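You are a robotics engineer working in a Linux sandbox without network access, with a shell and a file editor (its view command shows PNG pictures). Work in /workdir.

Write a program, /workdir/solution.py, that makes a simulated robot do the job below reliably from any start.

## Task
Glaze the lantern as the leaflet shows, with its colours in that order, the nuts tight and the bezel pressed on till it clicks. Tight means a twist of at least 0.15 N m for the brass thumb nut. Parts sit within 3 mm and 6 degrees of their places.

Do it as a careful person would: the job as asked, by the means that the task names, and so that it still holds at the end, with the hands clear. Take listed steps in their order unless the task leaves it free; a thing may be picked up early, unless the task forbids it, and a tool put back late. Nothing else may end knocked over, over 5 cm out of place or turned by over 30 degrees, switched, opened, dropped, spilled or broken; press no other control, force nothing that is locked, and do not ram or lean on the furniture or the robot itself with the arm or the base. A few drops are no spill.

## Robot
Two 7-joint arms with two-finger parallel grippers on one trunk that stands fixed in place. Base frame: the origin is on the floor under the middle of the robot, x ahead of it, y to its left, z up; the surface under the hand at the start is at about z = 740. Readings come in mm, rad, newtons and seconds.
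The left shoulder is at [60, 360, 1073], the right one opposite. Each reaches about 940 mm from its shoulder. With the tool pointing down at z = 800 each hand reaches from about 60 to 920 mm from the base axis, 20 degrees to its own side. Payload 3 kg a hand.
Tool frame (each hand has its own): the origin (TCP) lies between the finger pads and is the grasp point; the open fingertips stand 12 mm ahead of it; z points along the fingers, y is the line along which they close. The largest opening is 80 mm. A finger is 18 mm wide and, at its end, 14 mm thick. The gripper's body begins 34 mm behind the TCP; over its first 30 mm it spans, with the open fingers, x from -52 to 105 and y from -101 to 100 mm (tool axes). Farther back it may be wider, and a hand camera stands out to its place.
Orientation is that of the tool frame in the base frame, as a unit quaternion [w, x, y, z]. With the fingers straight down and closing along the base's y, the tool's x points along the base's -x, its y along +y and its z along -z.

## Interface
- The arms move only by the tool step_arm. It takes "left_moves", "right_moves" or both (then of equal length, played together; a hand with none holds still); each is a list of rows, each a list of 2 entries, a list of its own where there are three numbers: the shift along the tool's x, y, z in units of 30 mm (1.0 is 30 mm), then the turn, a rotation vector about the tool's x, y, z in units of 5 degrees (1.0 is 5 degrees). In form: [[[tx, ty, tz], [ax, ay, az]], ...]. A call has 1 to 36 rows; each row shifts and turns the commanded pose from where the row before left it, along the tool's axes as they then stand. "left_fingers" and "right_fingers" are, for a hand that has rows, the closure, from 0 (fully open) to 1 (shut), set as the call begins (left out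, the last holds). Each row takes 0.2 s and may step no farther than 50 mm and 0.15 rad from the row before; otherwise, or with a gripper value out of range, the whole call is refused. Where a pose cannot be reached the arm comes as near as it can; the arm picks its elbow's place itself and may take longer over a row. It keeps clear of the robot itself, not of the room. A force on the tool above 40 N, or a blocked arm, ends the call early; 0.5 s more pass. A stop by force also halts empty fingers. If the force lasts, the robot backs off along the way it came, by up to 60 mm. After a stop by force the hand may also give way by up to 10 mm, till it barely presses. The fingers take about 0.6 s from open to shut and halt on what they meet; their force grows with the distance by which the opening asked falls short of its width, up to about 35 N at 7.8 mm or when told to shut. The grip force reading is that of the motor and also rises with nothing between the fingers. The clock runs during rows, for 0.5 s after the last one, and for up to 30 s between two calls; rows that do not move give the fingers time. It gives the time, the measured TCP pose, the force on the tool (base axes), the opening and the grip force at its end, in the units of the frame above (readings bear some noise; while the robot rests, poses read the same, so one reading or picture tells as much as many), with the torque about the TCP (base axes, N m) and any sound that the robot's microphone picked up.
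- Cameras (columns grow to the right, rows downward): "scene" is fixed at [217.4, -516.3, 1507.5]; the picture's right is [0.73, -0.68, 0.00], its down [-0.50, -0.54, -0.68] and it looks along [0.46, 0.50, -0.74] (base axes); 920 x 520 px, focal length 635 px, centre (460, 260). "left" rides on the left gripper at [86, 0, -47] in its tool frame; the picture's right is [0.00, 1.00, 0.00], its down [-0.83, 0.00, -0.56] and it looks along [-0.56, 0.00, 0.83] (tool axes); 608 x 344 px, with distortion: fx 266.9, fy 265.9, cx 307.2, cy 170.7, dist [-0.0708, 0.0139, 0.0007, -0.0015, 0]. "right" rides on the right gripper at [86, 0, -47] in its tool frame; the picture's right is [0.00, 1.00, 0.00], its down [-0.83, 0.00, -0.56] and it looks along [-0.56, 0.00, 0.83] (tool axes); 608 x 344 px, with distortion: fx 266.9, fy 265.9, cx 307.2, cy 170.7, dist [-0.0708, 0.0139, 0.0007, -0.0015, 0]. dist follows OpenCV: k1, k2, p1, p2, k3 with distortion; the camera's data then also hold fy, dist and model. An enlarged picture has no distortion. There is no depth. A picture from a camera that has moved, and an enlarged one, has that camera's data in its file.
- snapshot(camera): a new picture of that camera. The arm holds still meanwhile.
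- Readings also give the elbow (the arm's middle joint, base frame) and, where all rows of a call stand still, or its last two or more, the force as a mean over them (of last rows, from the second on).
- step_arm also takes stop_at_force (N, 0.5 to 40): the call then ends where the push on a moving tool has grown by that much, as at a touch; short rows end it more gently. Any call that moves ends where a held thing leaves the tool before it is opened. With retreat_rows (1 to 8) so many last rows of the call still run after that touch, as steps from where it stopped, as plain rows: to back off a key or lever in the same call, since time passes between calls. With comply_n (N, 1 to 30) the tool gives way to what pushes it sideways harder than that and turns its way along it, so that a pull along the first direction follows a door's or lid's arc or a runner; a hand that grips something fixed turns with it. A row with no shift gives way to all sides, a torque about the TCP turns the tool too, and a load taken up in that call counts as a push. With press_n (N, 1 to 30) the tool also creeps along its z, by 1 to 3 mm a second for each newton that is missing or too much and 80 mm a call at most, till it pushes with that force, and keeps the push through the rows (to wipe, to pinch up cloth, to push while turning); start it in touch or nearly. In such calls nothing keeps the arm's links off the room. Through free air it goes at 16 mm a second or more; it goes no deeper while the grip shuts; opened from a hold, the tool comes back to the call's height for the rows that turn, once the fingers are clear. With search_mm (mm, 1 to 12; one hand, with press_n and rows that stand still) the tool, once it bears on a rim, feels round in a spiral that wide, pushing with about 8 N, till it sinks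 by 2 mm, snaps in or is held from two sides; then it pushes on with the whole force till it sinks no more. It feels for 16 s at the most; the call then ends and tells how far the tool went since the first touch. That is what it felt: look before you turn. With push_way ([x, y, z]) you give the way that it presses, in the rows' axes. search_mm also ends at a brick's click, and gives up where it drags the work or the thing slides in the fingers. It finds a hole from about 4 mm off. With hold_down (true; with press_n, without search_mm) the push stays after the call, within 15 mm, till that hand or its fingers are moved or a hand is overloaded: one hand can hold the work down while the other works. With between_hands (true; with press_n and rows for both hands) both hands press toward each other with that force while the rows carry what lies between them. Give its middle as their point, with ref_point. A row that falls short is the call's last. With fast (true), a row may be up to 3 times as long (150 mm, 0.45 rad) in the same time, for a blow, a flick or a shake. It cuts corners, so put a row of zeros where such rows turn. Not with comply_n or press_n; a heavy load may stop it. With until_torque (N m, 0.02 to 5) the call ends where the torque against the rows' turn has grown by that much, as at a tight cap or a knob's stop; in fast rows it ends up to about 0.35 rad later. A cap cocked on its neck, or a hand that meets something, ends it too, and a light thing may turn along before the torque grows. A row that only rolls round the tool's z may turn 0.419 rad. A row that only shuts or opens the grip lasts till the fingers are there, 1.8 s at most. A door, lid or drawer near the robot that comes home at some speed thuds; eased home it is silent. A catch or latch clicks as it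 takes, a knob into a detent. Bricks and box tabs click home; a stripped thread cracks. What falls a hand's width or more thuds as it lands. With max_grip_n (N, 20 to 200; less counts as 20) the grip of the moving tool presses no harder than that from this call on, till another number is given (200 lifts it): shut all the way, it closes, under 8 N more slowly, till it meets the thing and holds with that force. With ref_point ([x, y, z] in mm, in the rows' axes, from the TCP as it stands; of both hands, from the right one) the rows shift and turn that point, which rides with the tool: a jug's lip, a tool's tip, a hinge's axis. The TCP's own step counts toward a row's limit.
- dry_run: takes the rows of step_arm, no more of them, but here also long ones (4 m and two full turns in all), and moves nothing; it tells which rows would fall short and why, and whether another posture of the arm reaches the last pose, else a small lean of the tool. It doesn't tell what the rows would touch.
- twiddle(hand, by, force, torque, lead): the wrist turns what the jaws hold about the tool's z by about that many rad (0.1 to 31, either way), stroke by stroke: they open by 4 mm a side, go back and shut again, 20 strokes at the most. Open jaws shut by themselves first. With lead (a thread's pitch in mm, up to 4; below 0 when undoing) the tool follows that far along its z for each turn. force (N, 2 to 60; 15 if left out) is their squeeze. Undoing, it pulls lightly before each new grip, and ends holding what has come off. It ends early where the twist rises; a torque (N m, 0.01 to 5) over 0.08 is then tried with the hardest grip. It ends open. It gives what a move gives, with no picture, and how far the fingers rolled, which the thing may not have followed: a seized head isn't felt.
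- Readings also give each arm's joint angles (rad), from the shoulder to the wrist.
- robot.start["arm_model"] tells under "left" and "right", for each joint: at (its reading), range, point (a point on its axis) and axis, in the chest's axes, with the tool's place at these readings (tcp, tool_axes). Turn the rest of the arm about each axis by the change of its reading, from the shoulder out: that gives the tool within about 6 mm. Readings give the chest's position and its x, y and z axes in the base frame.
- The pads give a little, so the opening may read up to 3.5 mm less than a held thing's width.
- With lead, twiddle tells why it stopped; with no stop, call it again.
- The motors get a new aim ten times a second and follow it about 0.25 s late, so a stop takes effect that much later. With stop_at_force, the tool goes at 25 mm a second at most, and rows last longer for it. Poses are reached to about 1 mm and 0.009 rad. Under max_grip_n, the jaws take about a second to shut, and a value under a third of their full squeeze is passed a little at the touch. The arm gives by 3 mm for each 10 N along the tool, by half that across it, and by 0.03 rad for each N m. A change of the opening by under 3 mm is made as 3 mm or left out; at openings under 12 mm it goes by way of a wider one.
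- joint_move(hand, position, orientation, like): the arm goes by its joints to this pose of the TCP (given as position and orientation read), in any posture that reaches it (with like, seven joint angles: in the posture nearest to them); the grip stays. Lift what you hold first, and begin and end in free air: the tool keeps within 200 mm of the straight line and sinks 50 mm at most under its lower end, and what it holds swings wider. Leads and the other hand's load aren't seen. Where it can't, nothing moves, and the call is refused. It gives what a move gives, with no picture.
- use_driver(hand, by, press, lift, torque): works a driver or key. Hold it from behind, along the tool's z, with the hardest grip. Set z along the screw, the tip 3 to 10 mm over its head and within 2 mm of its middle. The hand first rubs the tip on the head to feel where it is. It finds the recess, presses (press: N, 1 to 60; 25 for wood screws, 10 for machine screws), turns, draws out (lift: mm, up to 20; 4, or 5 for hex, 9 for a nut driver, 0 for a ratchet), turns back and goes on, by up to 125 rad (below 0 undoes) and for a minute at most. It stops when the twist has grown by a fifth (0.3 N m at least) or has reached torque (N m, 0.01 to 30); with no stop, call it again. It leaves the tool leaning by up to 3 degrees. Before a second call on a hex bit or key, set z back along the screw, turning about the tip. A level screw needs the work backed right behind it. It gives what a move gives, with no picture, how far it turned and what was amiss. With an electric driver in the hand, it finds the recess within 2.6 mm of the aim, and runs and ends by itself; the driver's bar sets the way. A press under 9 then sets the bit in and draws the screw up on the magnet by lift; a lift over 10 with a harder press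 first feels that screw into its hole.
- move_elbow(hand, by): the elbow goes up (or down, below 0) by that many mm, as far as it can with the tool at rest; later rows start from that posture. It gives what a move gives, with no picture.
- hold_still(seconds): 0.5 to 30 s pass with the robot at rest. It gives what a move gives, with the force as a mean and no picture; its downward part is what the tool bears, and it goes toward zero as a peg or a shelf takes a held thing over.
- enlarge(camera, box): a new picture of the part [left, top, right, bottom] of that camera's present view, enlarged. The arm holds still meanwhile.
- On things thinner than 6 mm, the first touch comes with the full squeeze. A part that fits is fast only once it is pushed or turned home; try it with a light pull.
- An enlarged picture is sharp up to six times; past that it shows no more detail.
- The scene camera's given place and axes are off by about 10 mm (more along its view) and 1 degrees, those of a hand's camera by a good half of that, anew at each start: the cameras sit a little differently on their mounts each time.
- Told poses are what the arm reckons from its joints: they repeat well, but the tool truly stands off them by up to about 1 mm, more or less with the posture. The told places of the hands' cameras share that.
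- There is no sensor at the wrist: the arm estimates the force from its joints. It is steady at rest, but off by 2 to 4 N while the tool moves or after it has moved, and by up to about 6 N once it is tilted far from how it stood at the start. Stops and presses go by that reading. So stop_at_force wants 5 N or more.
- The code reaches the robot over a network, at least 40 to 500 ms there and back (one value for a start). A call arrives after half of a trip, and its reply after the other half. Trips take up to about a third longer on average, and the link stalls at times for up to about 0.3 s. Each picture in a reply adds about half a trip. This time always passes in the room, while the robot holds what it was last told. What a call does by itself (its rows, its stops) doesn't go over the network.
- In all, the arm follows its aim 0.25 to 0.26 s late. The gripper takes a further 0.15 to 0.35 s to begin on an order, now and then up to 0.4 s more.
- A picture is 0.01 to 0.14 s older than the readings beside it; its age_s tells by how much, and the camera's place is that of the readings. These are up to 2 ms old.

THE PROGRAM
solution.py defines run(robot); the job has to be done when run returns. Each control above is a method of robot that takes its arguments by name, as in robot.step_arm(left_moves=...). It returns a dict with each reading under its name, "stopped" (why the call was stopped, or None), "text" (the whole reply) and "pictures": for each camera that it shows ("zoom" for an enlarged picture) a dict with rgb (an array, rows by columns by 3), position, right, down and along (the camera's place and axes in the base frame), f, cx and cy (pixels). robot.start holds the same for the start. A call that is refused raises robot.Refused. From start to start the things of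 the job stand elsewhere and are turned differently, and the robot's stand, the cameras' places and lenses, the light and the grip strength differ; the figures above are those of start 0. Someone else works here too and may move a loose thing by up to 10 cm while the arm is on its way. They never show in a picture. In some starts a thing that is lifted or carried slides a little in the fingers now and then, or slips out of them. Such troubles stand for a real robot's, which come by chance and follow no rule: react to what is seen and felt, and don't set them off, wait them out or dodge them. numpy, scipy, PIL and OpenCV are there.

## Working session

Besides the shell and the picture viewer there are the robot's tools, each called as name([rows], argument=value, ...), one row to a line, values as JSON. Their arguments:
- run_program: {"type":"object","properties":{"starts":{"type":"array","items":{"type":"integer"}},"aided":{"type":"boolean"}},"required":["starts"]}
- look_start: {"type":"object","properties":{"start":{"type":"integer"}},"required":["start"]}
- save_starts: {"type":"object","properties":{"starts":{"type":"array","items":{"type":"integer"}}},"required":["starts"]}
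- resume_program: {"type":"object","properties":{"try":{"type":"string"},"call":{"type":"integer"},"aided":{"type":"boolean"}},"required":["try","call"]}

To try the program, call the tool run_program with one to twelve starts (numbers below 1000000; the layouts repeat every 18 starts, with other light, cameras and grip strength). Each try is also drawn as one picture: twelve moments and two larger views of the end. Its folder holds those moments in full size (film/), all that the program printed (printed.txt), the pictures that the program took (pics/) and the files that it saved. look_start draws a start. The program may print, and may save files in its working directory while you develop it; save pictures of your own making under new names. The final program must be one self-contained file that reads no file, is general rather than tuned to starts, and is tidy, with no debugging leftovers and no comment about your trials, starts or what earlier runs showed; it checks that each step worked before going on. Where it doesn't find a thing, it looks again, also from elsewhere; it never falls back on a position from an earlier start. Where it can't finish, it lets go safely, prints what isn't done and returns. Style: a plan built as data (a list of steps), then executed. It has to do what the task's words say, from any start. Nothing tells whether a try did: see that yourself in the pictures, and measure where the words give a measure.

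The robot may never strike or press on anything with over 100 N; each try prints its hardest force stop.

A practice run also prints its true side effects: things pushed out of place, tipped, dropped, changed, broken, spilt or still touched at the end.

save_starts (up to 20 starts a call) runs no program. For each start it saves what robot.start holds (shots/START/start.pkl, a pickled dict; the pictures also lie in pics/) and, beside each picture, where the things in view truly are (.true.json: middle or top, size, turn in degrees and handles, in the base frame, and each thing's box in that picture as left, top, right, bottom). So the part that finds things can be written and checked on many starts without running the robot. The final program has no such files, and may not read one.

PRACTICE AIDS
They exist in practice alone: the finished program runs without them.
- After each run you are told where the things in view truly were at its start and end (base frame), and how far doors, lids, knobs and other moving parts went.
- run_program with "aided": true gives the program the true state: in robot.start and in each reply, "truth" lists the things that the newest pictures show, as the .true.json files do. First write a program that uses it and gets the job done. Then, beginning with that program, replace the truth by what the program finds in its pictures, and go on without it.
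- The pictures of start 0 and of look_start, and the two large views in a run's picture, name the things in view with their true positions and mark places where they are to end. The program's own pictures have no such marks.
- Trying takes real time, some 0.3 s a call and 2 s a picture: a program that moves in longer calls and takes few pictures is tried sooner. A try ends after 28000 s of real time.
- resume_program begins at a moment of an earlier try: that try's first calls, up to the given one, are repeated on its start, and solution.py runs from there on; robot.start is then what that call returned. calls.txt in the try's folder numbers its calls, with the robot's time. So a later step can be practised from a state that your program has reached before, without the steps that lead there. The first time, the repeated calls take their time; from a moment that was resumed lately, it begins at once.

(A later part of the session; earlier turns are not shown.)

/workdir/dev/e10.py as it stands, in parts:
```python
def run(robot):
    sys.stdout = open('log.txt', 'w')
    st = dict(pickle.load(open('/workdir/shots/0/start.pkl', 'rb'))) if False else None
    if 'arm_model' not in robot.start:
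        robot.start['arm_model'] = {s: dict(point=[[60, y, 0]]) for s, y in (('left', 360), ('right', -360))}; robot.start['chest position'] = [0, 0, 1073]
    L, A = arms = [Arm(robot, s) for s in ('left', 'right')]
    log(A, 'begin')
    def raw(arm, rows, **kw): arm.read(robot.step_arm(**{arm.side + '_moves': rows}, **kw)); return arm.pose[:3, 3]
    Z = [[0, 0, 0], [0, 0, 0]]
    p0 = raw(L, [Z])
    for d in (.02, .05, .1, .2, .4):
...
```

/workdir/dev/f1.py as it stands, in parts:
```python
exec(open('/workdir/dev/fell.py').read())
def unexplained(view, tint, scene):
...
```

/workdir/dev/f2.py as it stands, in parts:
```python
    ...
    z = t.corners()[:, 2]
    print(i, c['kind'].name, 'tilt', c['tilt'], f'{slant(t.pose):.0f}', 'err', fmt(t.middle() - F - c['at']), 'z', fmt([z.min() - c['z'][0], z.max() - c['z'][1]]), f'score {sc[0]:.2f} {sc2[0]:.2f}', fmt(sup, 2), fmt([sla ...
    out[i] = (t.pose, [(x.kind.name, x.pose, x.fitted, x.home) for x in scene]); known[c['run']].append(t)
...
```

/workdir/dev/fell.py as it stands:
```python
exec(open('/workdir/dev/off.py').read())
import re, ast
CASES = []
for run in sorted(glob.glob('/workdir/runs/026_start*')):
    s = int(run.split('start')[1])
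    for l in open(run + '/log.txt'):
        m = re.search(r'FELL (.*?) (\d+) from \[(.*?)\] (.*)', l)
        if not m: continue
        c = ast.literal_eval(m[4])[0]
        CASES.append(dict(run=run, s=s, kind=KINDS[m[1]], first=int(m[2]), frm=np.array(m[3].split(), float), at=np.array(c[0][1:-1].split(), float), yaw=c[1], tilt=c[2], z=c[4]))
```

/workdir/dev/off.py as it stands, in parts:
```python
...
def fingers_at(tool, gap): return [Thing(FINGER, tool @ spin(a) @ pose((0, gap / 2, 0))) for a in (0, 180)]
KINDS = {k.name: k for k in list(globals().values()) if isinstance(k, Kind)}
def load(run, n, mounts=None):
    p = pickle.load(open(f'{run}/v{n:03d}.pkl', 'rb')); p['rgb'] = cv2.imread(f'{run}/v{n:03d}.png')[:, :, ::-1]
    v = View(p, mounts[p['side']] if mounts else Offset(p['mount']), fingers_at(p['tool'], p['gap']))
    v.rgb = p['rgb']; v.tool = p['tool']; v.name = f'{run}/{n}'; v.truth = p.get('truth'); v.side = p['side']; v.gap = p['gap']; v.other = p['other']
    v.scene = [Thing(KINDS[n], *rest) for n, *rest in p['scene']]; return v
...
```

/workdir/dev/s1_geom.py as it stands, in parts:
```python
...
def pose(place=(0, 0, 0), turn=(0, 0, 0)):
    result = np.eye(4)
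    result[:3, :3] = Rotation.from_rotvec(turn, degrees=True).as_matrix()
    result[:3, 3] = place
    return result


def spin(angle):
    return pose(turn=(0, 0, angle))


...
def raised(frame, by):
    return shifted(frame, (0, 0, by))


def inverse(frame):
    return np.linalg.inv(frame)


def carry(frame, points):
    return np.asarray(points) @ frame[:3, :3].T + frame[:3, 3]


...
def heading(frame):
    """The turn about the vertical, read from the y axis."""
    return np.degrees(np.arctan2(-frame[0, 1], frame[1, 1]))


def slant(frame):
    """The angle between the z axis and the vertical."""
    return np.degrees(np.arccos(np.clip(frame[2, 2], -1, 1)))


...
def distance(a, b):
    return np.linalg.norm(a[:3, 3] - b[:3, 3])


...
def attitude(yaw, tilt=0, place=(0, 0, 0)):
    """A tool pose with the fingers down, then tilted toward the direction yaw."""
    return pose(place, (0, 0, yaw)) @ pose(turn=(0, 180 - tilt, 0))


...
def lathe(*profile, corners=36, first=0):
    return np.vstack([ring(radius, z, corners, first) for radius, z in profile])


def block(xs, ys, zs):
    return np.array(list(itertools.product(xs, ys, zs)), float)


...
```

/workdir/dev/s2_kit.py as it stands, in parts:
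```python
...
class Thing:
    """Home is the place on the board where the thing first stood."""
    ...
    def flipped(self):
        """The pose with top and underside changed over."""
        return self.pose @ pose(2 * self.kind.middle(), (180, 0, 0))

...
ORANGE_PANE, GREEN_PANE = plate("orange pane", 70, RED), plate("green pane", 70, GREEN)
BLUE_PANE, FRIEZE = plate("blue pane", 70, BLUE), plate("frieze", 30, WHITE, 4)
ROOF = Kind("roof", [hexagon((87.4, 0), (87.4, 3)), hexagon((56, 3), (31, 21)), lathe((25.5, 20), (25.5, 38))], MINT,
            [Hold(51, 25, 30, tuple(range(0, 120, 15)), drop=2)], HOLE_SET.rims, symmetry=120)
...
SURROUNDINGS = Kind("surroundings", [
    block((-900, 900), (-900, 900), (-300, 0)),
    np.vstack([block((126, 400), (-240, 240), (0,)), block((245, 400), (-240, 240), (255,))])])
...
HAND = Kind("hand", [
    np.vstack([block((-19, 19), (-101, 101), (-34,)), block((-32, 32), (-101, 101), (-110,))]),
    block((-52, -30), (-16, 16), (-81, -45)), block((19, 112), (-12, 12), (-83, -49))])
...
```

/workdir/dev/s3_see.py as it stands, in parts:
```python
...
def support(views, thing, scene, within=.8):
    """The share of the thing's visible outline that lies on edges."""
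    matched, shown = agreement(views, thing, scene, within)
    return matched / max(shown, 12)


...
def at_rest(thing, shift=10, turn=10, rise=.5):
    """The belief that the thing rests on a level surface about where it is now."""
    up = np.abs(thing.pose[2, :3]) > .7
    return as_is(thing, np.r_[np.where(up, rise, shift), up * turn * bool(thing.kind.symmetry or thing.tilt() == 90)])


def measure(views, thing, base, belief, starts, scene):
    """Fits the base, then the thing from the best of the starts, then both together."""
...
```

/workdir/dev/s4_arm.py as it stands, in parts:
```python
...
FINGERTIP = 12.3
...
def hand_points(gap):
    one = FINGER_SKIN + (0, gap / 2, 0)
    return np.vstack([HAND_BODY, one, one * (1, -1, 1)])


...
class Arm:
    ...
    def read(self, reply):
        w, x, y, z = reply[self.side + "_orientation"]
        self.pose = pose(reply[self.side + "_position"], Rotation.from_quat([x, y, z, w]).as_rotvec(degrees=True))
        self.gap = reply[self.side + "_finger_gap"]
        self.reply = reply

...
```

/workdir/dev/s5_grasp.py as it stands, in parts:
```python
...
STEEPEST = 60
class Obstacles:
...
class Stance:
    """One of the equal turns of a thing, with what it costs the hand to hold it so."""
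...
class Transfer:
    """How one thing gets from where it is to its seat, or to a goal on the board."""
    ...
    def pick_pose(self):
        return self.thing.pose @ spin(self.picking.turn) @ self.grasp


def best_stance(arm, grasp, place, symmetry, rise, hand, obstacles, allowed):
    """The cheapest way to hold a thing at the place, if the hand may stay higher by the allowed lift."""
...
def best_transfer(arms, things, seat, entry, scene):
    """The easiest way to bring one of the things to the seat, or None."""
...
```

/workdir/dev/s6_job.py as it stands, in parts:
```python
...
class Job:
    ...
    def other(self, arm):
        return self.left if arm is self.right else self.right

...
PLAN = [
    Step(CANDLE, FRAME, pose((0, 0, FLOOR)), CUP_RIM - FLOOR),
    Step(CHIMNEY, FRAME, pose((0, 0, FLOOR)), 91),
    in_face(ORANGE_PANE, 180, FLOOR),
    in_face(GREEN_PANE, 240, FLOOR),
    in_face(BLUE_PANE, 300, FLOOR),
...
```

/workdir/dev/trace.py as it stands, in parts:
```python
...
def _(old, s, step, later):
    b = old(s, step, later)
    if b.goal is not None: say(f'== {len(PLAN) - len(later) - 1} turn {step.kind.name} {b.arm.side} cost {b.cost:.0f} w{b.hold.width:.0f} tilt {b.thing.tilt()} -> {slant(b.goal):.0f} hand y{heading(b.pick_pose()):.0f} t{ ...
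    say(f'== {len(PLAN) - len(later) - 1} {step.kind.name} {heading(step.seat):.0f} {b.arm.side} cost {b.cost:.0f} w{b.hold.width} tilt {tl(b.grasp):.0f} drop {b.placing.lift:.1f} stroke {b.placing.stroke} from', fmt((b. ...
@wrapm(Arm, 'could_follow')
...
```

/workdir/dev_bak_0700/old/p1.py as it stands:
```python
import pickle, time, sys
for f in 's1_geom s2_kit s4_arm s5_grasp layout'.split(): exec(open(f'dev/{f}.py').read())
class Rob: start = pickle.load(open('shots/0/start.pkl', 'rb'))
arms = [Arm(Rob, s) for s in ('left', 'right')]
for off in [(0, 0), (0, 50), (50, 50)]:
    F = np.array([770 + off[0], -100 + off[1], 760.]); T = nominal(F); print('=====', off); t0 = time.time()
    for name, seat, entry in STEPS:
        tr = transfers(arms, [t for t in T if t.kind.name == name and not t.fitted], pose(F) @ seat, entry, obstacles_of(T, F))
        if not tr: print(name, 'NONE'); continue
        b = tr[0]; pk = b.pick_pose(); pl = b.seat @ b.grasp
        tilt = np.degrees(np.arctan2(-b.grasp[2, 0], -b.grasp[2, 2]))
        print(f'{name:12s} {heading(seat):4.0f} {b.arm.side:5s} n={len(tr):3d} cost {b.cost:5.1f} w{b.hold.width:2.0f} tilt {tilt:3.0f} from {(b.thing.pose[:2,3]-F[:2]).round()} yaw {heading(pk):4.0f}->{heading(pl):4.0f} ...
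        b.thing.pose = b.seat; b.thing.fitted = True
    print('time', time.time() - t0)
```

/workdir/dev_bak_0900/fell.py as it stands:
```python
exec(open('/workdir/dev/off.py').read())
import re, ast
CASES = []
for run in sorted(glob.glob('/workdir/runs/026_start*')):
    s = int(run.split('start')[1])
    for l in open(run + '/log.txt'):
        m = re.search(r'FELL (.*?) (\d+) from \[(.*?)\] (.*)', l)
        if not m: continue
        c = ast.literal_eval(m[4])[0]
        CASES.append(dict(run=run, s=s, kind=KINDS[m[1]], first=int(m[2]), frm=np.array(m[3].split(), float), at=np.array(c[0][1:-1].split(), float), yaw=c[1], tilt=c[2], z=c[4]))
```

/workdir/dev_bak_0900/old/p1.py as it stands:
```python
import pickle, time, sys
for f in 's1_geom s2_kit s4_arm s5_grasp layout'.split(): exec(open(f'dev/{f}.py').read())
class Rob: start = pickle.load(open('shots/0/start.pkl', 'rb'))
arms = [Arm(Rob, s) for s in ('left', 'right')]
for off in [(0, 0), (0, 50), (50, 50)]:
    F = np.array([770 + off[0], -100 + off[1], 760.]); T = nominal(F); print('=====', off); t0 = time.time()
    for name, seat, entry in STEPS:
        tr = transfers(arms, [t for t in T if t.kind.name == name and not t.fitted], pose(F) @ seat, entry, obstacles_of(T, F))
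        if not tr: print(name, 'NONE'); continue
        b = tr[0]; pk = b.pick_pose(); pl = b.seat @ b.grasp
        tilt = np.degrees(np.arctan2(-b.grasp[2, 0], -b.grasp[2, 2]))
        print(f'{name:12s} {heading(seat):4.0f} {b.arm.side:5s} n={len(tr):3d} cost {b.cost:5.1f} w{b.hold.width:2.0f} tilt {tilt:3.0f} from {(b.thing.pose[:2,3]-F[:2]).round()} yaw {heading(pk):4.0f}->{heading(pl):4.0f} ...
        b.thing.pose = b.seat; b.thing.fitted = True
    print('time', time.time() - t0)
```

View /tmp/s1.png

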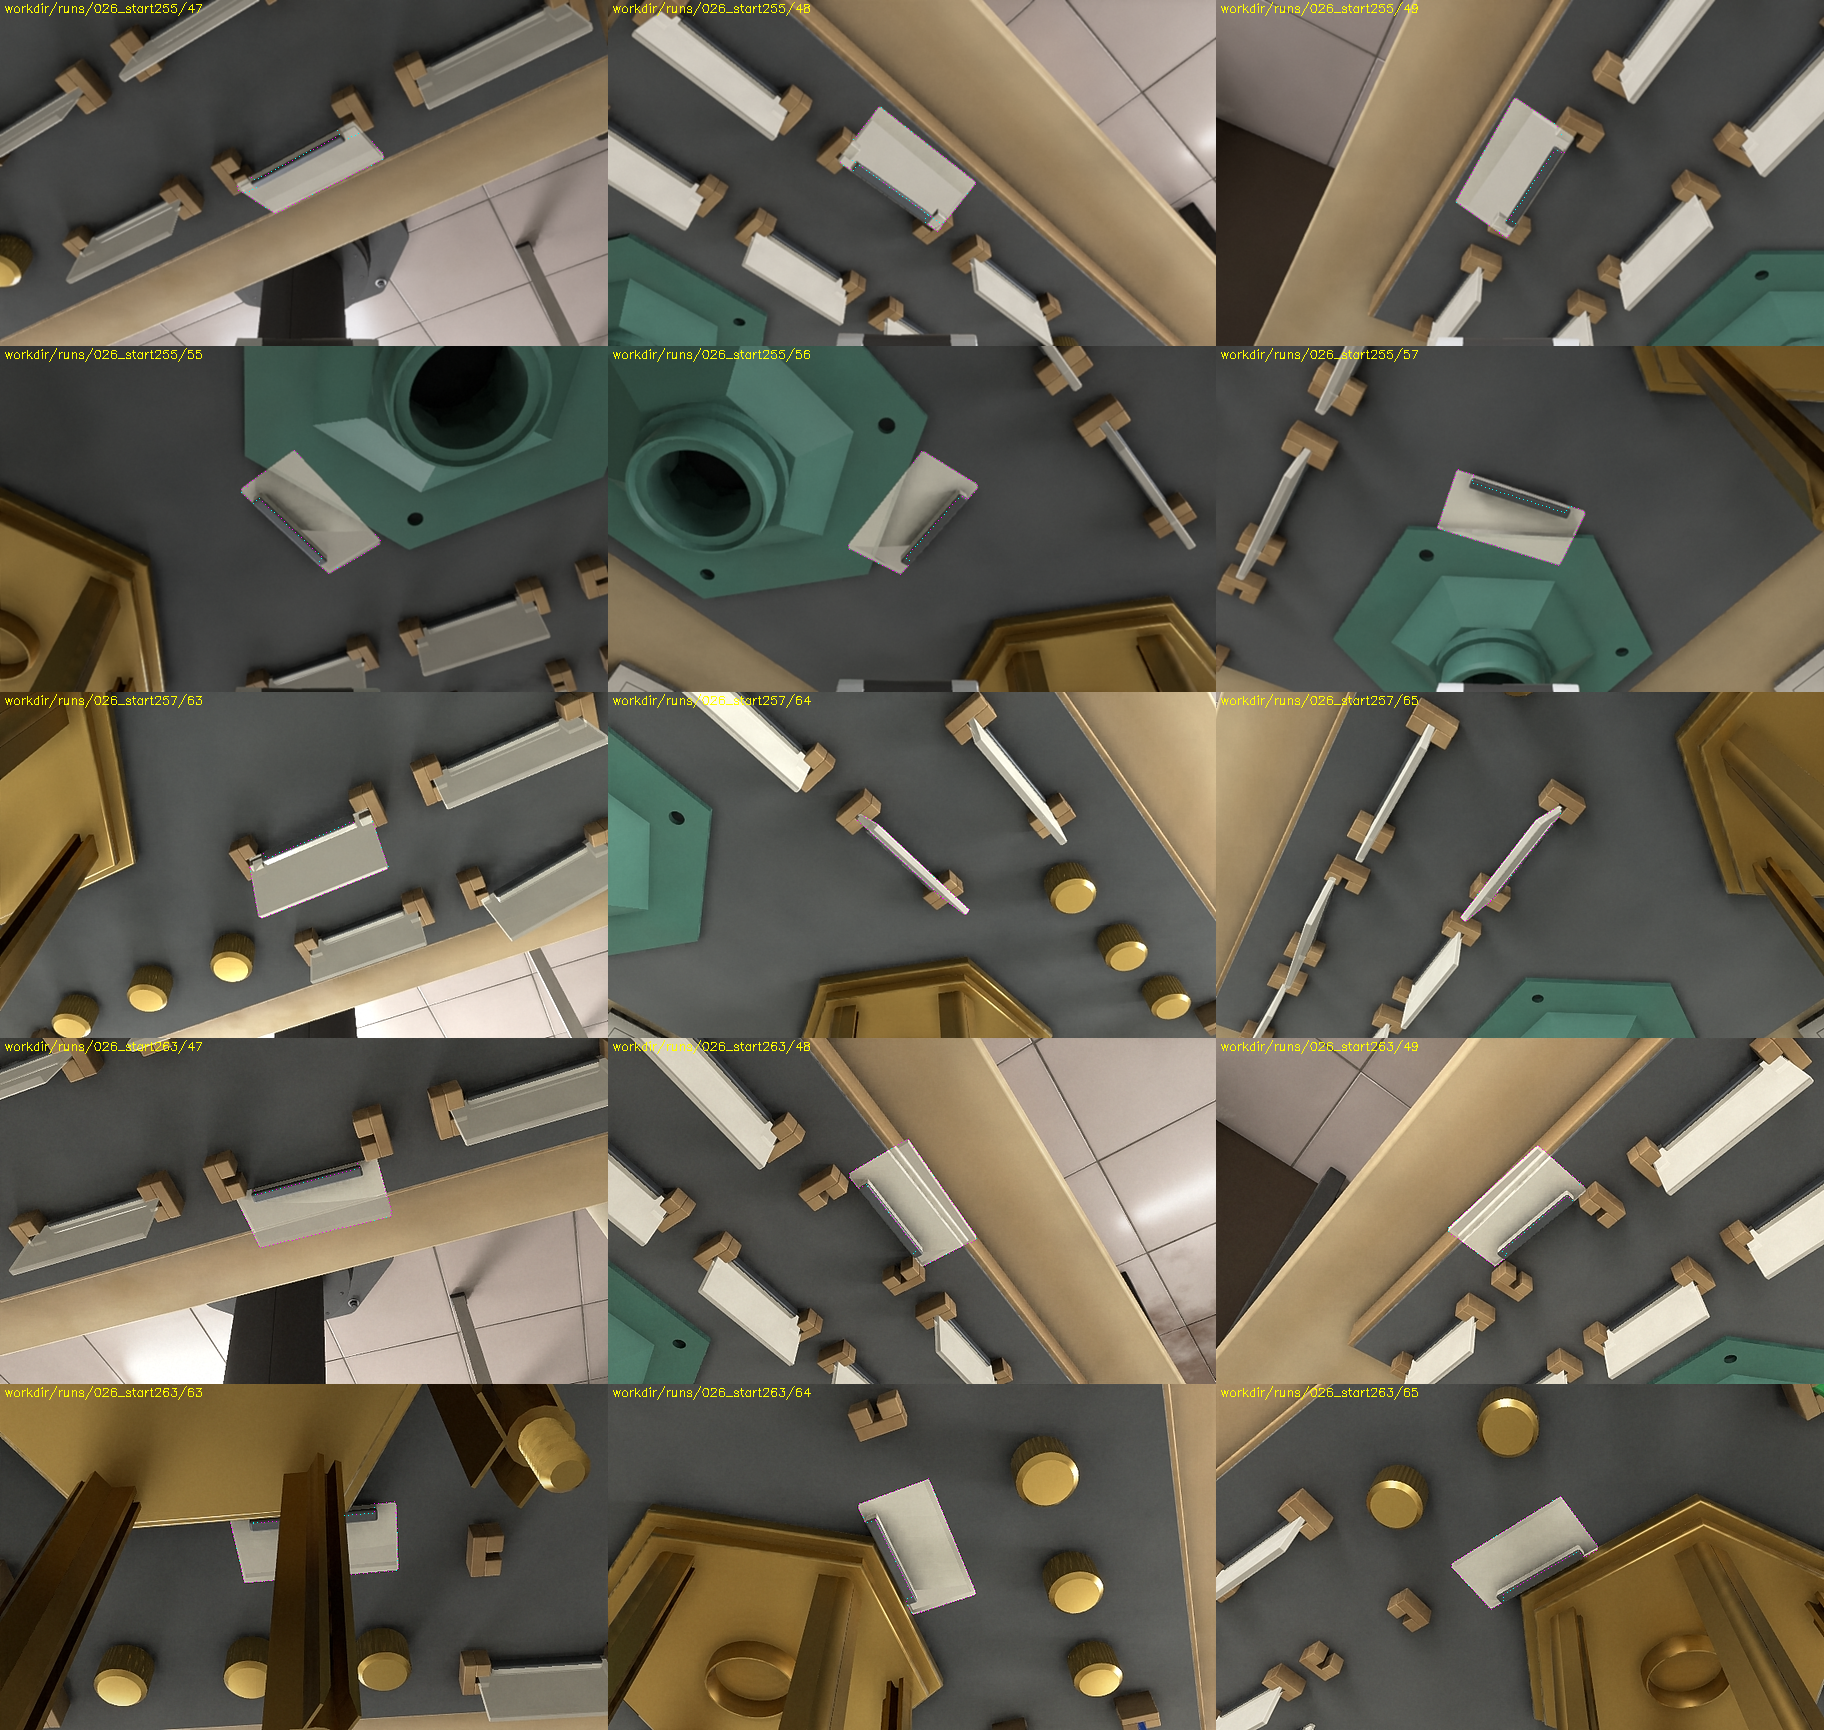

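```bash
cd /workdir; cat dev/kin.py | head -70; ls shots | head -30; python3 -c "
import pickle,glob,numpy as np
s=pickle.load(open(sorted(glob.glob('shots/*/start.pkl'))[0],'rb')); m=s['arm_model']['left']
for k,v in m.items(): print(k, np.round(v,3).tolist() if k!='note' else v)
"; cat dev/layout.py
```

```text
import numpy as np, pickle
from scipy.spatial.transform import Rotation as Rot
class Kin:
    def __init__(s, start, side):
        m = start['arm_model'][side]
        s.at = np.array(m['at']); s.rng = np.array(m['range'])
        s.c = np.array(start['chest position'])
        s.pt = np.array(m['point']) + s.c; s.ax = np.array(m['axis']); s.ax /= np.linalg.norm(s.ax, axis=1)[:, None]
        s.tcp = np.array(m['tcp']) + s.c; s.R0 = np.array(m['tool_axes']).T
    def fk(s, q):
        R, t = np.eye(3), np.zeros(3); P, A = [], []
        for i in range(7):
            p, a = R @ s.pt[i] + t, R @ s.ax[i]
            P.append(p); A.append(a)
            M = Rot.from_rotvec(a * (q[i] - s.at[i])).as_matrix()
            R, t = M @ R, M @ (t - p) + p
        return R @ s.tcp + t, R @ s.R0, np.array(P), np.array(A)
if __name__ == '__main__':
    d = pickle.load(open('shots/0/start.pkl', 'rb'))
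    k = Kin(d, 'right')
    for q, p in (([0.286, 0.853, 0.101, 1.007, -0.08, 1.288, 0.375], [786.1, -99.7, 982.9]), ([0.271, 1.052, 0.101, 0.562, -0.024, 1.714, 0.326], [772.2, -122.8, 1005.2]), ([0.33, 0.555, 0.01, 1.632, -0.374, 0.482, 0.625], [789.7, -109.8, 1001.1])):
        t, R, P, A = k.fk(q); print(t - p, np.linalg.norm(P[4] - P[0]))
    for j4 in (0.1, .3, .467, .56, .7, .8, 1.0):
        t, R, P, A = k.fk([0, 0, 0, j4, 0, 1, 0]); print(j4, np.linalg.norm(P[4] - P[0]), R.T @ (P[4] - t))
    t, R, P, A = k.fk([0, 0, 0, 0, 0, 0, 0]); print(np.round(t), np.round(R, 2), np.round(P), np.round(A, 2))
    k = Kin(d, 'left')
    t, R, P, A = k.fk([0, 0, 0, 0, 0, 0, 0]); print(np.round(t), np.round(R, 2), np.round(P), np.round(A, 2))
0
1
10
11
12
13
14
15
16
17
2
3
4
5
6
7
8
9
at [0.22, -0.19, 0.106, 2.399, 0.025, 0.936, 0.306]
range [[-2.862, 2.862], [-1.728, 1.728], [-2.862, 2.862], [0.105, 3.037], [-2.862, 2.862], [-0.576, 3.124], [-3.648, 2.077]]
point [[60.0, 360.0, 0.0], [60.0, 360.0, 0.0], [1.6, 373.1, 310.3], [78.4, 347.0, 325.8], [418.2, 236.3, 163.1], [418.2, 236.3, 163.1], [501.7, 209.6, 55.8]]
axis [[0.0, 0.0, -1.0], [0.218, 0.976, 0.0], [0.185, -0.041, -0.982], [0.318, 0.948, 0.02], [-0.765, 0.244, 0.596], [0.304, 0.953, -0.0], [0.004, -0.001, 1.0]]
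def nominal(F):
    T = [Thing(FRAME, pose(F), True), Thing(SURROUNDINGS, pose(F), True)]
    P = dict(b=BLUE_PANE, o=ORANGE_PANE, g=GREEN_PANE)
    for x, cols in ((-165, 'bog'), (-100, 'gbo')):
        for y, c in zip((125, 215, 305), cols):
            T += [Thing(P[c], pose(F + [x, y, 0])), Thing(FRIEZE, pose(F + [x, -y, 0])), Thing(HOLDER, pose(F + [x, y, 0])), Thing(HOLDER, pose(F + [x, -y, 0]))]
    for y in (-55, 0, 55): T.append(Thing(NUT, pose(F + [-150, y, 0])))
    for n, p in ((CANDLE, (-20, 300, 0)), (CHIMNEY, (72, 280, 0)), (ROUNDEL, (-20, 200, 18)), (BEZEL, (72, 175, 0)), (ROOF, (28, -245, 0))):
        T.append(Thing(n, pose(F + p)))
    return T
def face(a, z): return pose(polar(FACE_RING, a, z), (0, 0, a))
def steps(first=180, fr=None):
    A = [(first + 60 * i) % 360 for i in range(6)]
    return [(CANDLE, pose((0, 0, FLOOR)), 9), (CHIMNEY, pose((0, 0, FLOOR)), 91)] + \
  [(c, face(a, FLOOR), 102) for c, a in zip([ORANGE_PANE, GREEN_PANE, BLUE_PANE] * 2, A)] + \
  [(FRIEZE, face(a, PANE_TOP), 32) for a in fr or A] + [(ROOF, pose((0, 0, POST_TOP)), 10.5)] + \
  [(NUT, pose(polar(70, a, ROOF_TOP)), 7.5) for a in STUDS] + [(ROUNDEL, pose((0, 0, POST_TOP + 35.3)), 3), (BEZEL, pose((0, 0, POST_TOP + 22.3)), 16)]Traceback (most recent call last):
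  File "<string>", line 4, in <module>
    for k,v in m.items(): print(k, np.round(v,3).tolist() if k!='note' else v)
                                   ~~~~~~~~^^^^^
    return _wrapfunc(a, 'round', decimals=decimals, out=out)
    return _wrapit(obj, method, *args, **kwds)
    result = getattr(arr, method)(*args, **kwds)
numpy._core._exceptions._UFuncOutputCastingError: Cannot cast ufunc 'multiply' output from dtype('float64') to dtype('bool') with casting rule 'same_kind'
```

View /workdir/runs/025_start242/film.png

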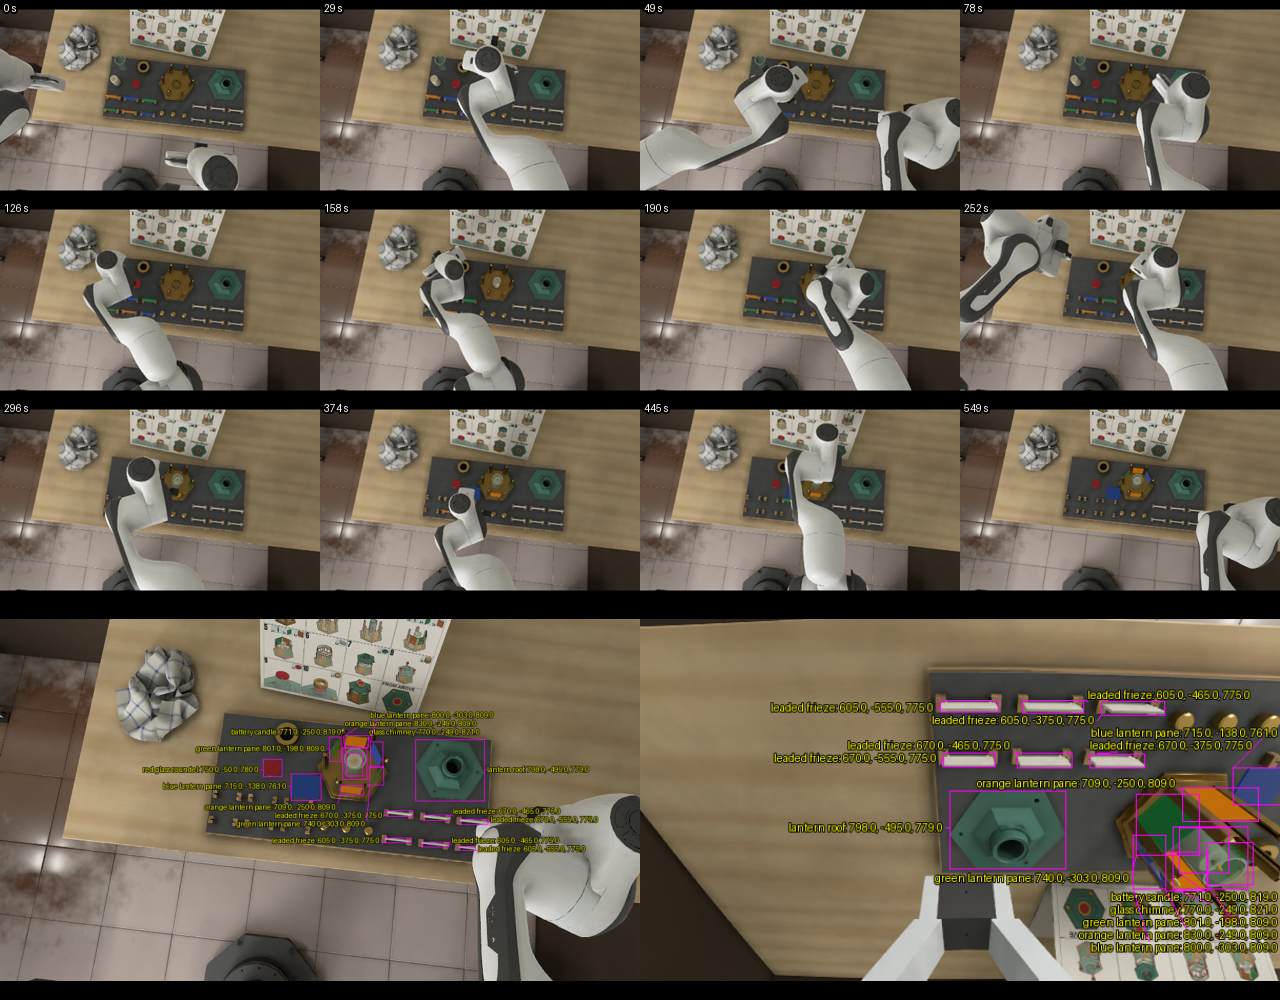

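```bash
cd /workdir; cat dev/p1.py; grep -h "^ *[0-9]* == .*w60" runs/02[2-5]_*/log.txt | cut -c1-150
```

```text
import pickle, time, sys
for f in 's1_geom s2_kit s3_see s4_arm s5_grasp layout'.split(): exec(open(f'dev/{f}.py').read())
class Rob: start = pickle.load(open('shots/0/start.pkl', 'rb'))
arms = [Arm(Rob, s) for s in ('left', 'right')]
for off in eval(sys.argv[1]):
    F = np.array([770 + off[0], -100 + off[1], 760.]); T = nominal(F); print('=====', off); t0 = time.time()
    for kind, seat, entry in eval(sys.argv[2]):
        b = best_transfer(arms, [t for t in T if t.kind is kind and not t.fitted], pose(F) @ seat, entry, T)
        if not b: print(kind.name, 'NONE'); t = [t for t in T if t.kind is kind and not t.fitted][0]; t.pose = pose(F) @ seat; t.fitted = True; continue
        pk = b.pick_pose(); st = pose(F) @ seat @ spin(b.placing.turn); pl = st @ b.grasp
        tilt = np.degrees(np.arctan2(-b.grasp[2, 0], -b.grasp[2, 2]))
        if b.cost > float(sys.argv[3]): print(f'{kind.name[:7]:7s} {heading(seat):4.0f} {b.arm.side[0]} c{b.cost:3.0f} w{b.hold.width:2.0f} tilt {tilt:3.0f} from {(b.thing.pose[:2,3]-F[:2]).round()} yaw {heading(pk):4.0f}->{heading(pl):4.0f} str {b.arm.stretch(pk):.0f} {b.arm.stretch(pl):.0f} drop {b.placing.lift:.1f} stroke {b.placing.stroke} g {b.grasp[:3,3].round()}')
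        b.thing.pose = st; b.thing.fitted = True
    print('time', round(time.time() - t0))
 315 == 5 orange pane -0 right cost 122 w60 tilt 20 drop 57.0 stroke 0 from [-132 233] call 145 wall 1208
 406 == 8 frieze -0 right cost 61 w60 tilt 20 drop 27.0 stroke 0 from [-133 -287] call 195 wall 1517
```

```bash
cd /workdir; cat > dev/f3.py <<'EOF'
exec(open('/workdir/dev/fell.py').read())
WRIST = lathe((100, -160), (143, -207), corners=72)
HAND_BODY = np.vstack([HAND_BODY, WRIST])
SURROUNDINGS.bodies[:1] = [block((-900, 900), (-900, 900), (-300, -20)), block((-196, 117), (-346, 346), (-20, 0))]
class Rob: start = pickle.load(open('/workdir/shots/0/start.pkl', 'rb'))
arms = [Arm(Rob, s) for s in ('left', 'right')]
D = {**pickle.load(open('/tmp/fell0.pkl', 'rb')), **pickle.load(open('/tmp/fell1.pkl', 'rb'))}
def edge_grasps(arm, thing, obstacles):
    hold, height = replace(thing.kind.holds[1], sink=3, drop=72 if thing.kind is not FRIEZE else 27.5), thing.kind.bodies[0][:, 2].max()
    hand = hand_points(hold.width + 2 * hold.play)
    for flip, turn, tilt, below in itertools.product((False, True)[:1 + (thing.kind is not FRIEZE)], (0, 180), range(-90, 91, 5), (2, 8, 16)):
        start = (thing.flipped() if flip else thing.pose) @ spin(turn)
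        way = np.sign(tilt)
        tool = start @ attitude(0, tilt, (5 * way, 0, height - below)) @ pose((9 * way, 0, -FINGERTIP))
        lean = 180 - slant(tool)
        strain = max(arm.strain(tool), arm.strain(raised(tool, 100))) if lean < STEEPEST else np.inf
        lift = obstacles.lift(carry(tool, hand)) if strain < np.inf else np.inf
        if lift < 7.3:
            cost = strain + .25 * lean + 2 * lift + .5 * abs(below - 8)
            t = Transfer(cost, arm, thing, hold, inverse(start) @ raised(tool, lift), Stance(cost, turn, lift)); t.info = (flip, turn, tilt, below, round(lean), round(lift, 1)); yield t
def direct(thing, seat, entry, obstacles):
    ways = []
    for arm in arms:
        for way in edge_grasps(arm, thing, obstacles):
            way.placing = best_stance(arm, way.grasp, seat, 180, entry + 20, hand_points(68), obstacles, way.hold.drop)
            way.cost += way.placing.cost
            if way.cost < np.inf: ways.append(way)
    return sorted(ways, key=lambda w: w.cost)
def scene_for(i):
    c = CASES[i]; p, sc = D[i]; scene = [Thing(KINDS[n], *r) for n, *r in sc]; F = scene[0].pose; t = Thing(c['kind'], p)
    n0 = len(load(c['run'], c['first']).scene); scene = scene[:n0]
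    last = {ORANGE_PANE: 5, GREEN_PANE: 6, BLUE_PANE: 7, FRIEZE: 13}[t.kind]
    for s in PLAN[:last]:
        loose = [x for x in scene if x.kind is s.kind and not x.fitted]
        if loose: scene.remove(loose[0])
        scene.append(Thing(s.kind, F @ s.seat, True))
    scene = [x for x in scene if x.fitted or x.kind is not t.kind]
    return t, scene, F @ PLAN[last].seat, PLAN[last].entry
if __name__ == '__main__':
  for i, c in enumerate(CASES):
    if i % 2 != int(sys.argv[1]): continue
    t, scene, seat, entry = scene_for(i); t0 = time.time()
    b = slant(t.pose) < 45 and best_transfer(arms, [t], seat, entry, scene + [t])
    if b: print(i, t.kind.name, c['tilt'], 'normal', f'{b.cost:.0f} w{b.hold.width}'); continue
    obst = Obstacles(scene); n = sum(1 for a in arms for _ in edge_grasps(a, t, obst)); w = direct(t, seat, entry, obst)
    print(i, t.kind.name, c['tilt'], 'L', c['s'] % 18, 'grasps', n, 'ways', len(w), w and (w[0].arm.side, round(w[0].cost), w[0].info, 'drop', round(w[0].placing.lift), 'yaw', round(heading(w[0].pick_pose())), round(heading(seat @ spin(w[0].placing.turn) @ w[0].grasp))), f'{time.time() - t0:.1f}s', flush=True)
EOF
(python3 dev/f3.py 0 > /tmp/f0.txt & python3 dev/f3.py 1 > /tmp/f1.txt; wait); sort -n /tmp/f0.txt /tmp/f1.txt | sed 's/np.float64//g'
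```

```text
0 blue pane 71 L 0 grasps 176 ways 80 ('left', 131, (False, 0, 70, 2, 1, (0.0)), 'drop', 63, 'yaw', 0, -60) 0.8s
1 orange pane 116 L 0 grasps 148 ways 28 ('right', 130, (False, 180, -60, 2, 11, (0.0)), 'drop', 60, 'yaw', -161, 180) 0.8s
2 green pane 107 L 0 grasps 8 ways 0 [] 0.2s
3 frieze 0 normal 11 w3
4 frieze 0 normal 10 w3
5 frieze 10 normal 1 w3
6 blue pane 85 L 2 grasps 0 ways 0 [] 0.8s
7 orange pane 72 L 2 grasps 212 ways 58 ('right', 116, (False, 180, 30, 2, 42, (0.0)), 'drop', 50, 'yaw', -179, 0) 0.5s
8 green pane 3 normal 7 w3
9 frieze 0 normal 1 w3
10 frieze 0 normal 2 w3
11 frieze 10 normal 1 w3
12 blue pane 71 L 3 grasps 217 ways 122 ('left', 115, (False, 0, 30, 2, 41, 0.0), 'drop', 50, 'yaw', 180, -60) 0.8s
13 orange pane 90 L 3 grasps 22 ways 0 [] 0.4s
14 green pane 0 normal 7 w3
15 frieze 113 L 3 grasps 9 ways 3 ('right', 78, (False, 180, 55, 2, 58, (4.7)), 'drop', 23, 'yaw', -178, 0) 0.1s
16 frieze 87 L 3 grasps 26 ways 7 ('right', 66, (False, 0, -70, 2, 17, (6.1)), 'drop', 22, 'yaw', 103, 180) 0.3s
17 frieze 0 normal 15 w3
18 blue pane 71 L 5 grasps 224 ways 122 ('left', 115, (False, 180, 30, 2, 41, 0.0), 'drop', 50, 'yaw', 180, -60) 0.7s
19 orange pane 0 normal 12 w3
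20 green pane 71 L 5 grasps 192 ways 27 ('right', 115, (False, 0, 30, 2, 41, 0.0), 'drop', 50, 'yaw', 180, 60) 0.6s
21 frieze 9 normal 1 w3
22 frieze 0 normal 1 w3
23 frieze 28 normal 1 w3
24 blue pane 14 normal 1 w3
25 orange pane 90 L 8 grasps 0 ways 0 [] 0.1s
26 green pane 113 L 8 grasps 161 ways 13 ('right', 123, (False, 0, 35, 8, 31, (3.8)), 'drop', 53, 'yaw', -8, 60) 0.6s
27 frieze 0 normal 1 w3
28 frieze 90 L 8 grasps 0 ways 0 [] 0.1s
29 frieze 10 normal 1 w3
30 blue pane 90 L 10 grasps 145 ways 84 ('left', 120, (True, 0, 35, 2, 55, (0.0)), 'drop', 51, 'yaw', 40, -60) 1.0s
31 orange pane 0 normal 12 w3
32 green pane 0 normal 1 w3
33 frieze 13 normal 1 w3
34 frieze 90 L 10 grasps 8 ways 8 ('right', 60, (False, 180, 70, 2, 16, (7.2)), 'drop', 18, 'yaw', 4, 0) 0.5s
35 frieze 90 L 10 grasps 5 ways 5 ('right', 61, (False, 0, -65, 2, 21, (7.1)), 'drop', 18, 'yaw', 0, -180) 0.1s
36 blue pane 90 L 11 grasps 2 ways 2 ('left', 125, (True, 180, 40, 2, 50, (5.8)), 'drop', 48, 'yaw', -14, -60) 0.7s
37 orange pane 81 L 11 grasps 38 ways 5 ('left', 144, (False, 0, -65, 2, 26, (1.6)), 'drop', 61, 'yaw', 166, 180) 0.4s
38 green pane 14 normal 19 w3
39 frieze 93 L 11 grasps 82 ways 24 ('left', 62, (False, 0, 35, 2, 58, (0.0)), 'drop', 21, 'yaw', 178, 0) 0.3s
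40 frieze 0 normal 3 w3
41 frieze 93 L 11 grasps 0 ways 0 [] 0.7s
42 blue pane 72 L 12 grasps 182 ways 45 ('left', 114, (False, 0, 60, 2, 12, (6.8)), 'drop', 47, 'yaw', 0, -60) 0.6s
43 orange pane 75 L 12 grasps 120 ways 46 ('left', 118, (False, 180, 40, 2, 35, (1.5)), 'drop', 51, 'yaw', -26, 0) 0.9s
44 green pane 90 L 12 grasps 26 ways 2 ('right', 153, (True, 0, 45, 16, 45, (6.7)), 'drop', 61, 'yaw', 0, 60) 0.7s
45 frieze 158 normal 1 w3
46 frieze 116 L 12 grasps 12 ways 2 ('left', 80, (False, 180, 60, 2, 57, (3.9)), 'drop', 26, 'yaw', -180, 0) 0.1s
47 frieze 0 normal 0 w3
```

```bash
cd /workdir; cat dev/hov.py; cat dev/sub.py; cat > /tmp/a.py <<'EOF'
exec(open('/workdir/dev/off.py').read())
import re
res = {}
for run in sorted(glob.glob('/workdir/runs/024_start*'))[::2]:
    k = None
    for l in open(run + '/log.txt'):
        m = re.match(r' *\d+ == (\d+) ', l)
        if m: k = int(m[1])
        m = re.match(r' *\d+  check v(\d+) sup ([\d.]+)', l)
        if m and k + 1 < len(PLAN):
            res.setdefault(PLAN[k].kind.name, [[], []])[0].append(float(m[2]))
            n = int(m[1]); views = [load(run, n), load(run, n - 1)]; scene = views[0].scene; step = PLAN[k + 1]
            views[1].fingers += fingers_at(*views[1].other) + [Thing(HAND, views[1].other[0])]
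            base = [t for t in scene if t.kind is step.on][0]
            if step.on is ROOF and k < 14: continue
            t = Thing(step.kind, base.pose @ step.seat); seat = t.pose
            measure(views, t, base, at_rest(t, .7, .5, 4), [t.pose], scene + [t])
            res.setdefault(step.kind.name, [[], []])[1].append((round(support(views, t, scene), 2), round(distance(t.pose, seat), 1)))
for k, (a, b) in res.items(): print(k, 'present', sorted(a)[:6], 'absent', [tuple(map(float, x)) for x in sorted(b)[-6:]])
EOF
python3 /tmp/a.py
```

```text
exec(open('dev/nuts.py').read())
NAMES = {'candle': 'battery candle', 'chimney': 'glass chimney', 'frieze': 'leaded frieze', 'roof': 'lantern roof', 'roundel': 'red glass roundel'}
def hover_cases(runs, kinds, every=False):
  for run in sorted(sum((glob.glob(f'runs/{r}' + ('' if 'start' in r else '_start*')) for r in runs), [])):
    s = int(run.split('start')[1]); txt = open(run + '/log.txt').read()
    for blk in re.split(r'\n(?= *\d+ == )', txt):
        m = re.match(r' *\d+ == (\d+) (?:\w+ )?(pane|frieze|candle|chimney|roof|roundel|bezel|nut) (\S+) .* w(\d+)', blk)
        if not m or m[2] not in kinds: continue
        hv = [int(x) for x in re.findall(r'hover v(\d+)', blk)]
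        for n in hv if every else hv[:1]:
            v, w = load(run, n), load(run, n - 1)
            t = min((t for t in v.scene if t.kind.name.endswith(m[2]) and not t.fitted), key=lambda t: np.linalg.norm(t.middle() - v.tool[:3, 3]))
            w.fingers += [*fingers_at(v.tool, v.gap), Thing(HAND, v.tool)]
            base = v.scene[0] if m[2] not in ('roundel', 'bezel') else next(x for x in v.scene if x.kind is ROOF)
            nm = NAMES.get(t.kind.name, t.kind.name.replace(' ', ' lantern ')); c = [x for x in (v.truth or []) + (w.truth or []) if x['name'] == nm]
            tr = min(c, key=lambda x: np.linalg.norm(x['centre'] - t.middle())) if c else None
            yield dict(name=f'{run[5:]} {m[1]} {m[2]} w{m[4]} v{n}', own=v, side=w, thing=t, base=base, truth=tr, angle=float(m[3]), start=s, width=int(m[4]), tries=len(re.findall(r'\.F', blk)) - 1)
def mid(t): return carry(t.pose, [0, 0, {'candle': 45, 'chimney': 47.3, 'frieze': 15, 'roof': 19, 'roundel': 2.1}.get(t.kind.name, t.kind.middle()[2])])
def grip_frame(c):
    g = inverse(c['thing'].pose) @ c['own'].tool
    return pose(carry(g, (0, 0, 5)), (0, 0, heading(g)))
def run_variant(c, var):
    t, b, v, w = c['thing'], c['base'], c['own'], c['side']; keep = t.pose, b.pose; w.slack.pose = pose()
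    if var is None: bel, starts = as_is(t, (2.5, 2.5, 5, 3, 3, 1.5) if t.kind is not NUT else (2.5, 2.5, 5, .4, .4, 1.5)), [t.pose]
    else:
        g = grip_frame(c); bel = as_is(t, var[0], g); starts = [t.pose @ g @ pose((0, 0, dz), (0, a, 0)) @ inverse(g) for dz, a in var[1]]
    measure([v, w], t, b, bel, starts, v.scene); out = t.pose, b.pose, support([v, w], t, v.scene); t.pose, b.pose = keep
    return out
def sub(f, a, b):
    f = '/workdir/dev/' + f; s = open(f).read(); assert s.count(a) == 1, (f, a, s.count(a)); open(f, 'w').write(s.replace(a, b))
def between(f, a, b, new):
    f = '/workdir/dev/' + f; s = open(f).read(); i = s.index(a); j = s.index(b, i + 1) if b else len(s); open(f, 'w').write(s[:i] + new + s[j:])
candle present [0.51, 0.56, 0.59, 0.61, 0.61, 0.68] absent []
chimney present [0.5, 0.53, 0.57, 0.57, 0.62, 0.65] absent [(0.02, 4.2), (0.03, 2.2), (0.06, 10.4), (0.07, 13.4), (0.08, 0.5), (0.08, 1.3)]
orange pane present [0.4, 0.53, 0.54, 0.58, 0.62, 0.67] absent [(0.02, 0.5), (0.03, 2.5), (0.05, 0.2), (0.06, 1.0), (0.08, 1.2), (0.11, 2.2)]
green pane present [0.28, 0.5, 0.61, 0.62, 0.67, 0.69] absent [(0.0, 0.0), (0.0, 0.0), (0.0, 0.0), (0.0, 0.1), (0.0, 1.6), (0.06, 0.1)]
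blue pane present [0.25, 0.33, 0.42, 0.42, 0.55, 0.58] absent [(0.01, 0.0), (0.01, 0.1), (0.01, 0.1), (0.02, 0.0), (0.02, 0.7), (0.03, 0.3)]
frieze present [0.38, 0.38, 0.39, 0.4, 0.4, 0.4] absent [(0.26, 2.3), (0.26, 2.6), (0.28, 3.4), (0.3, 3.3), (0.32, 1.0), (0.35, 3.0)]
roof present [0.51, 0.58, 0.6, 0.6, 0.64, 0.67] absent [(0.02, 3.4), (0.02, 3.4), (0.03, 0.7), (0.04, 6.6), (0.04, 11.5), (0.06, 4.2)]
nut present [0.21, 0.25, 0.36, 0.37, 0.37, 0.4] absent [(0.09, 11.6), (0.1, 4.4), (0.1, 7.6), (0.1, 11.4), (0.12, 5.2), (0.13, 6.7)]
roundel present [0.75, 0.75, 0.78, 0.81, 0.81] absent [(0.0, 0.0), (0.0, 0.0), (0.05, 1.5), (0.11, 2.1), (0.18, 2.1)]
bezel present [] absent [(0.14, 4.4), (0.14, 5.6), (0.15, 9.5), (0.16, 0.4), (0.16, 1.4)]
```

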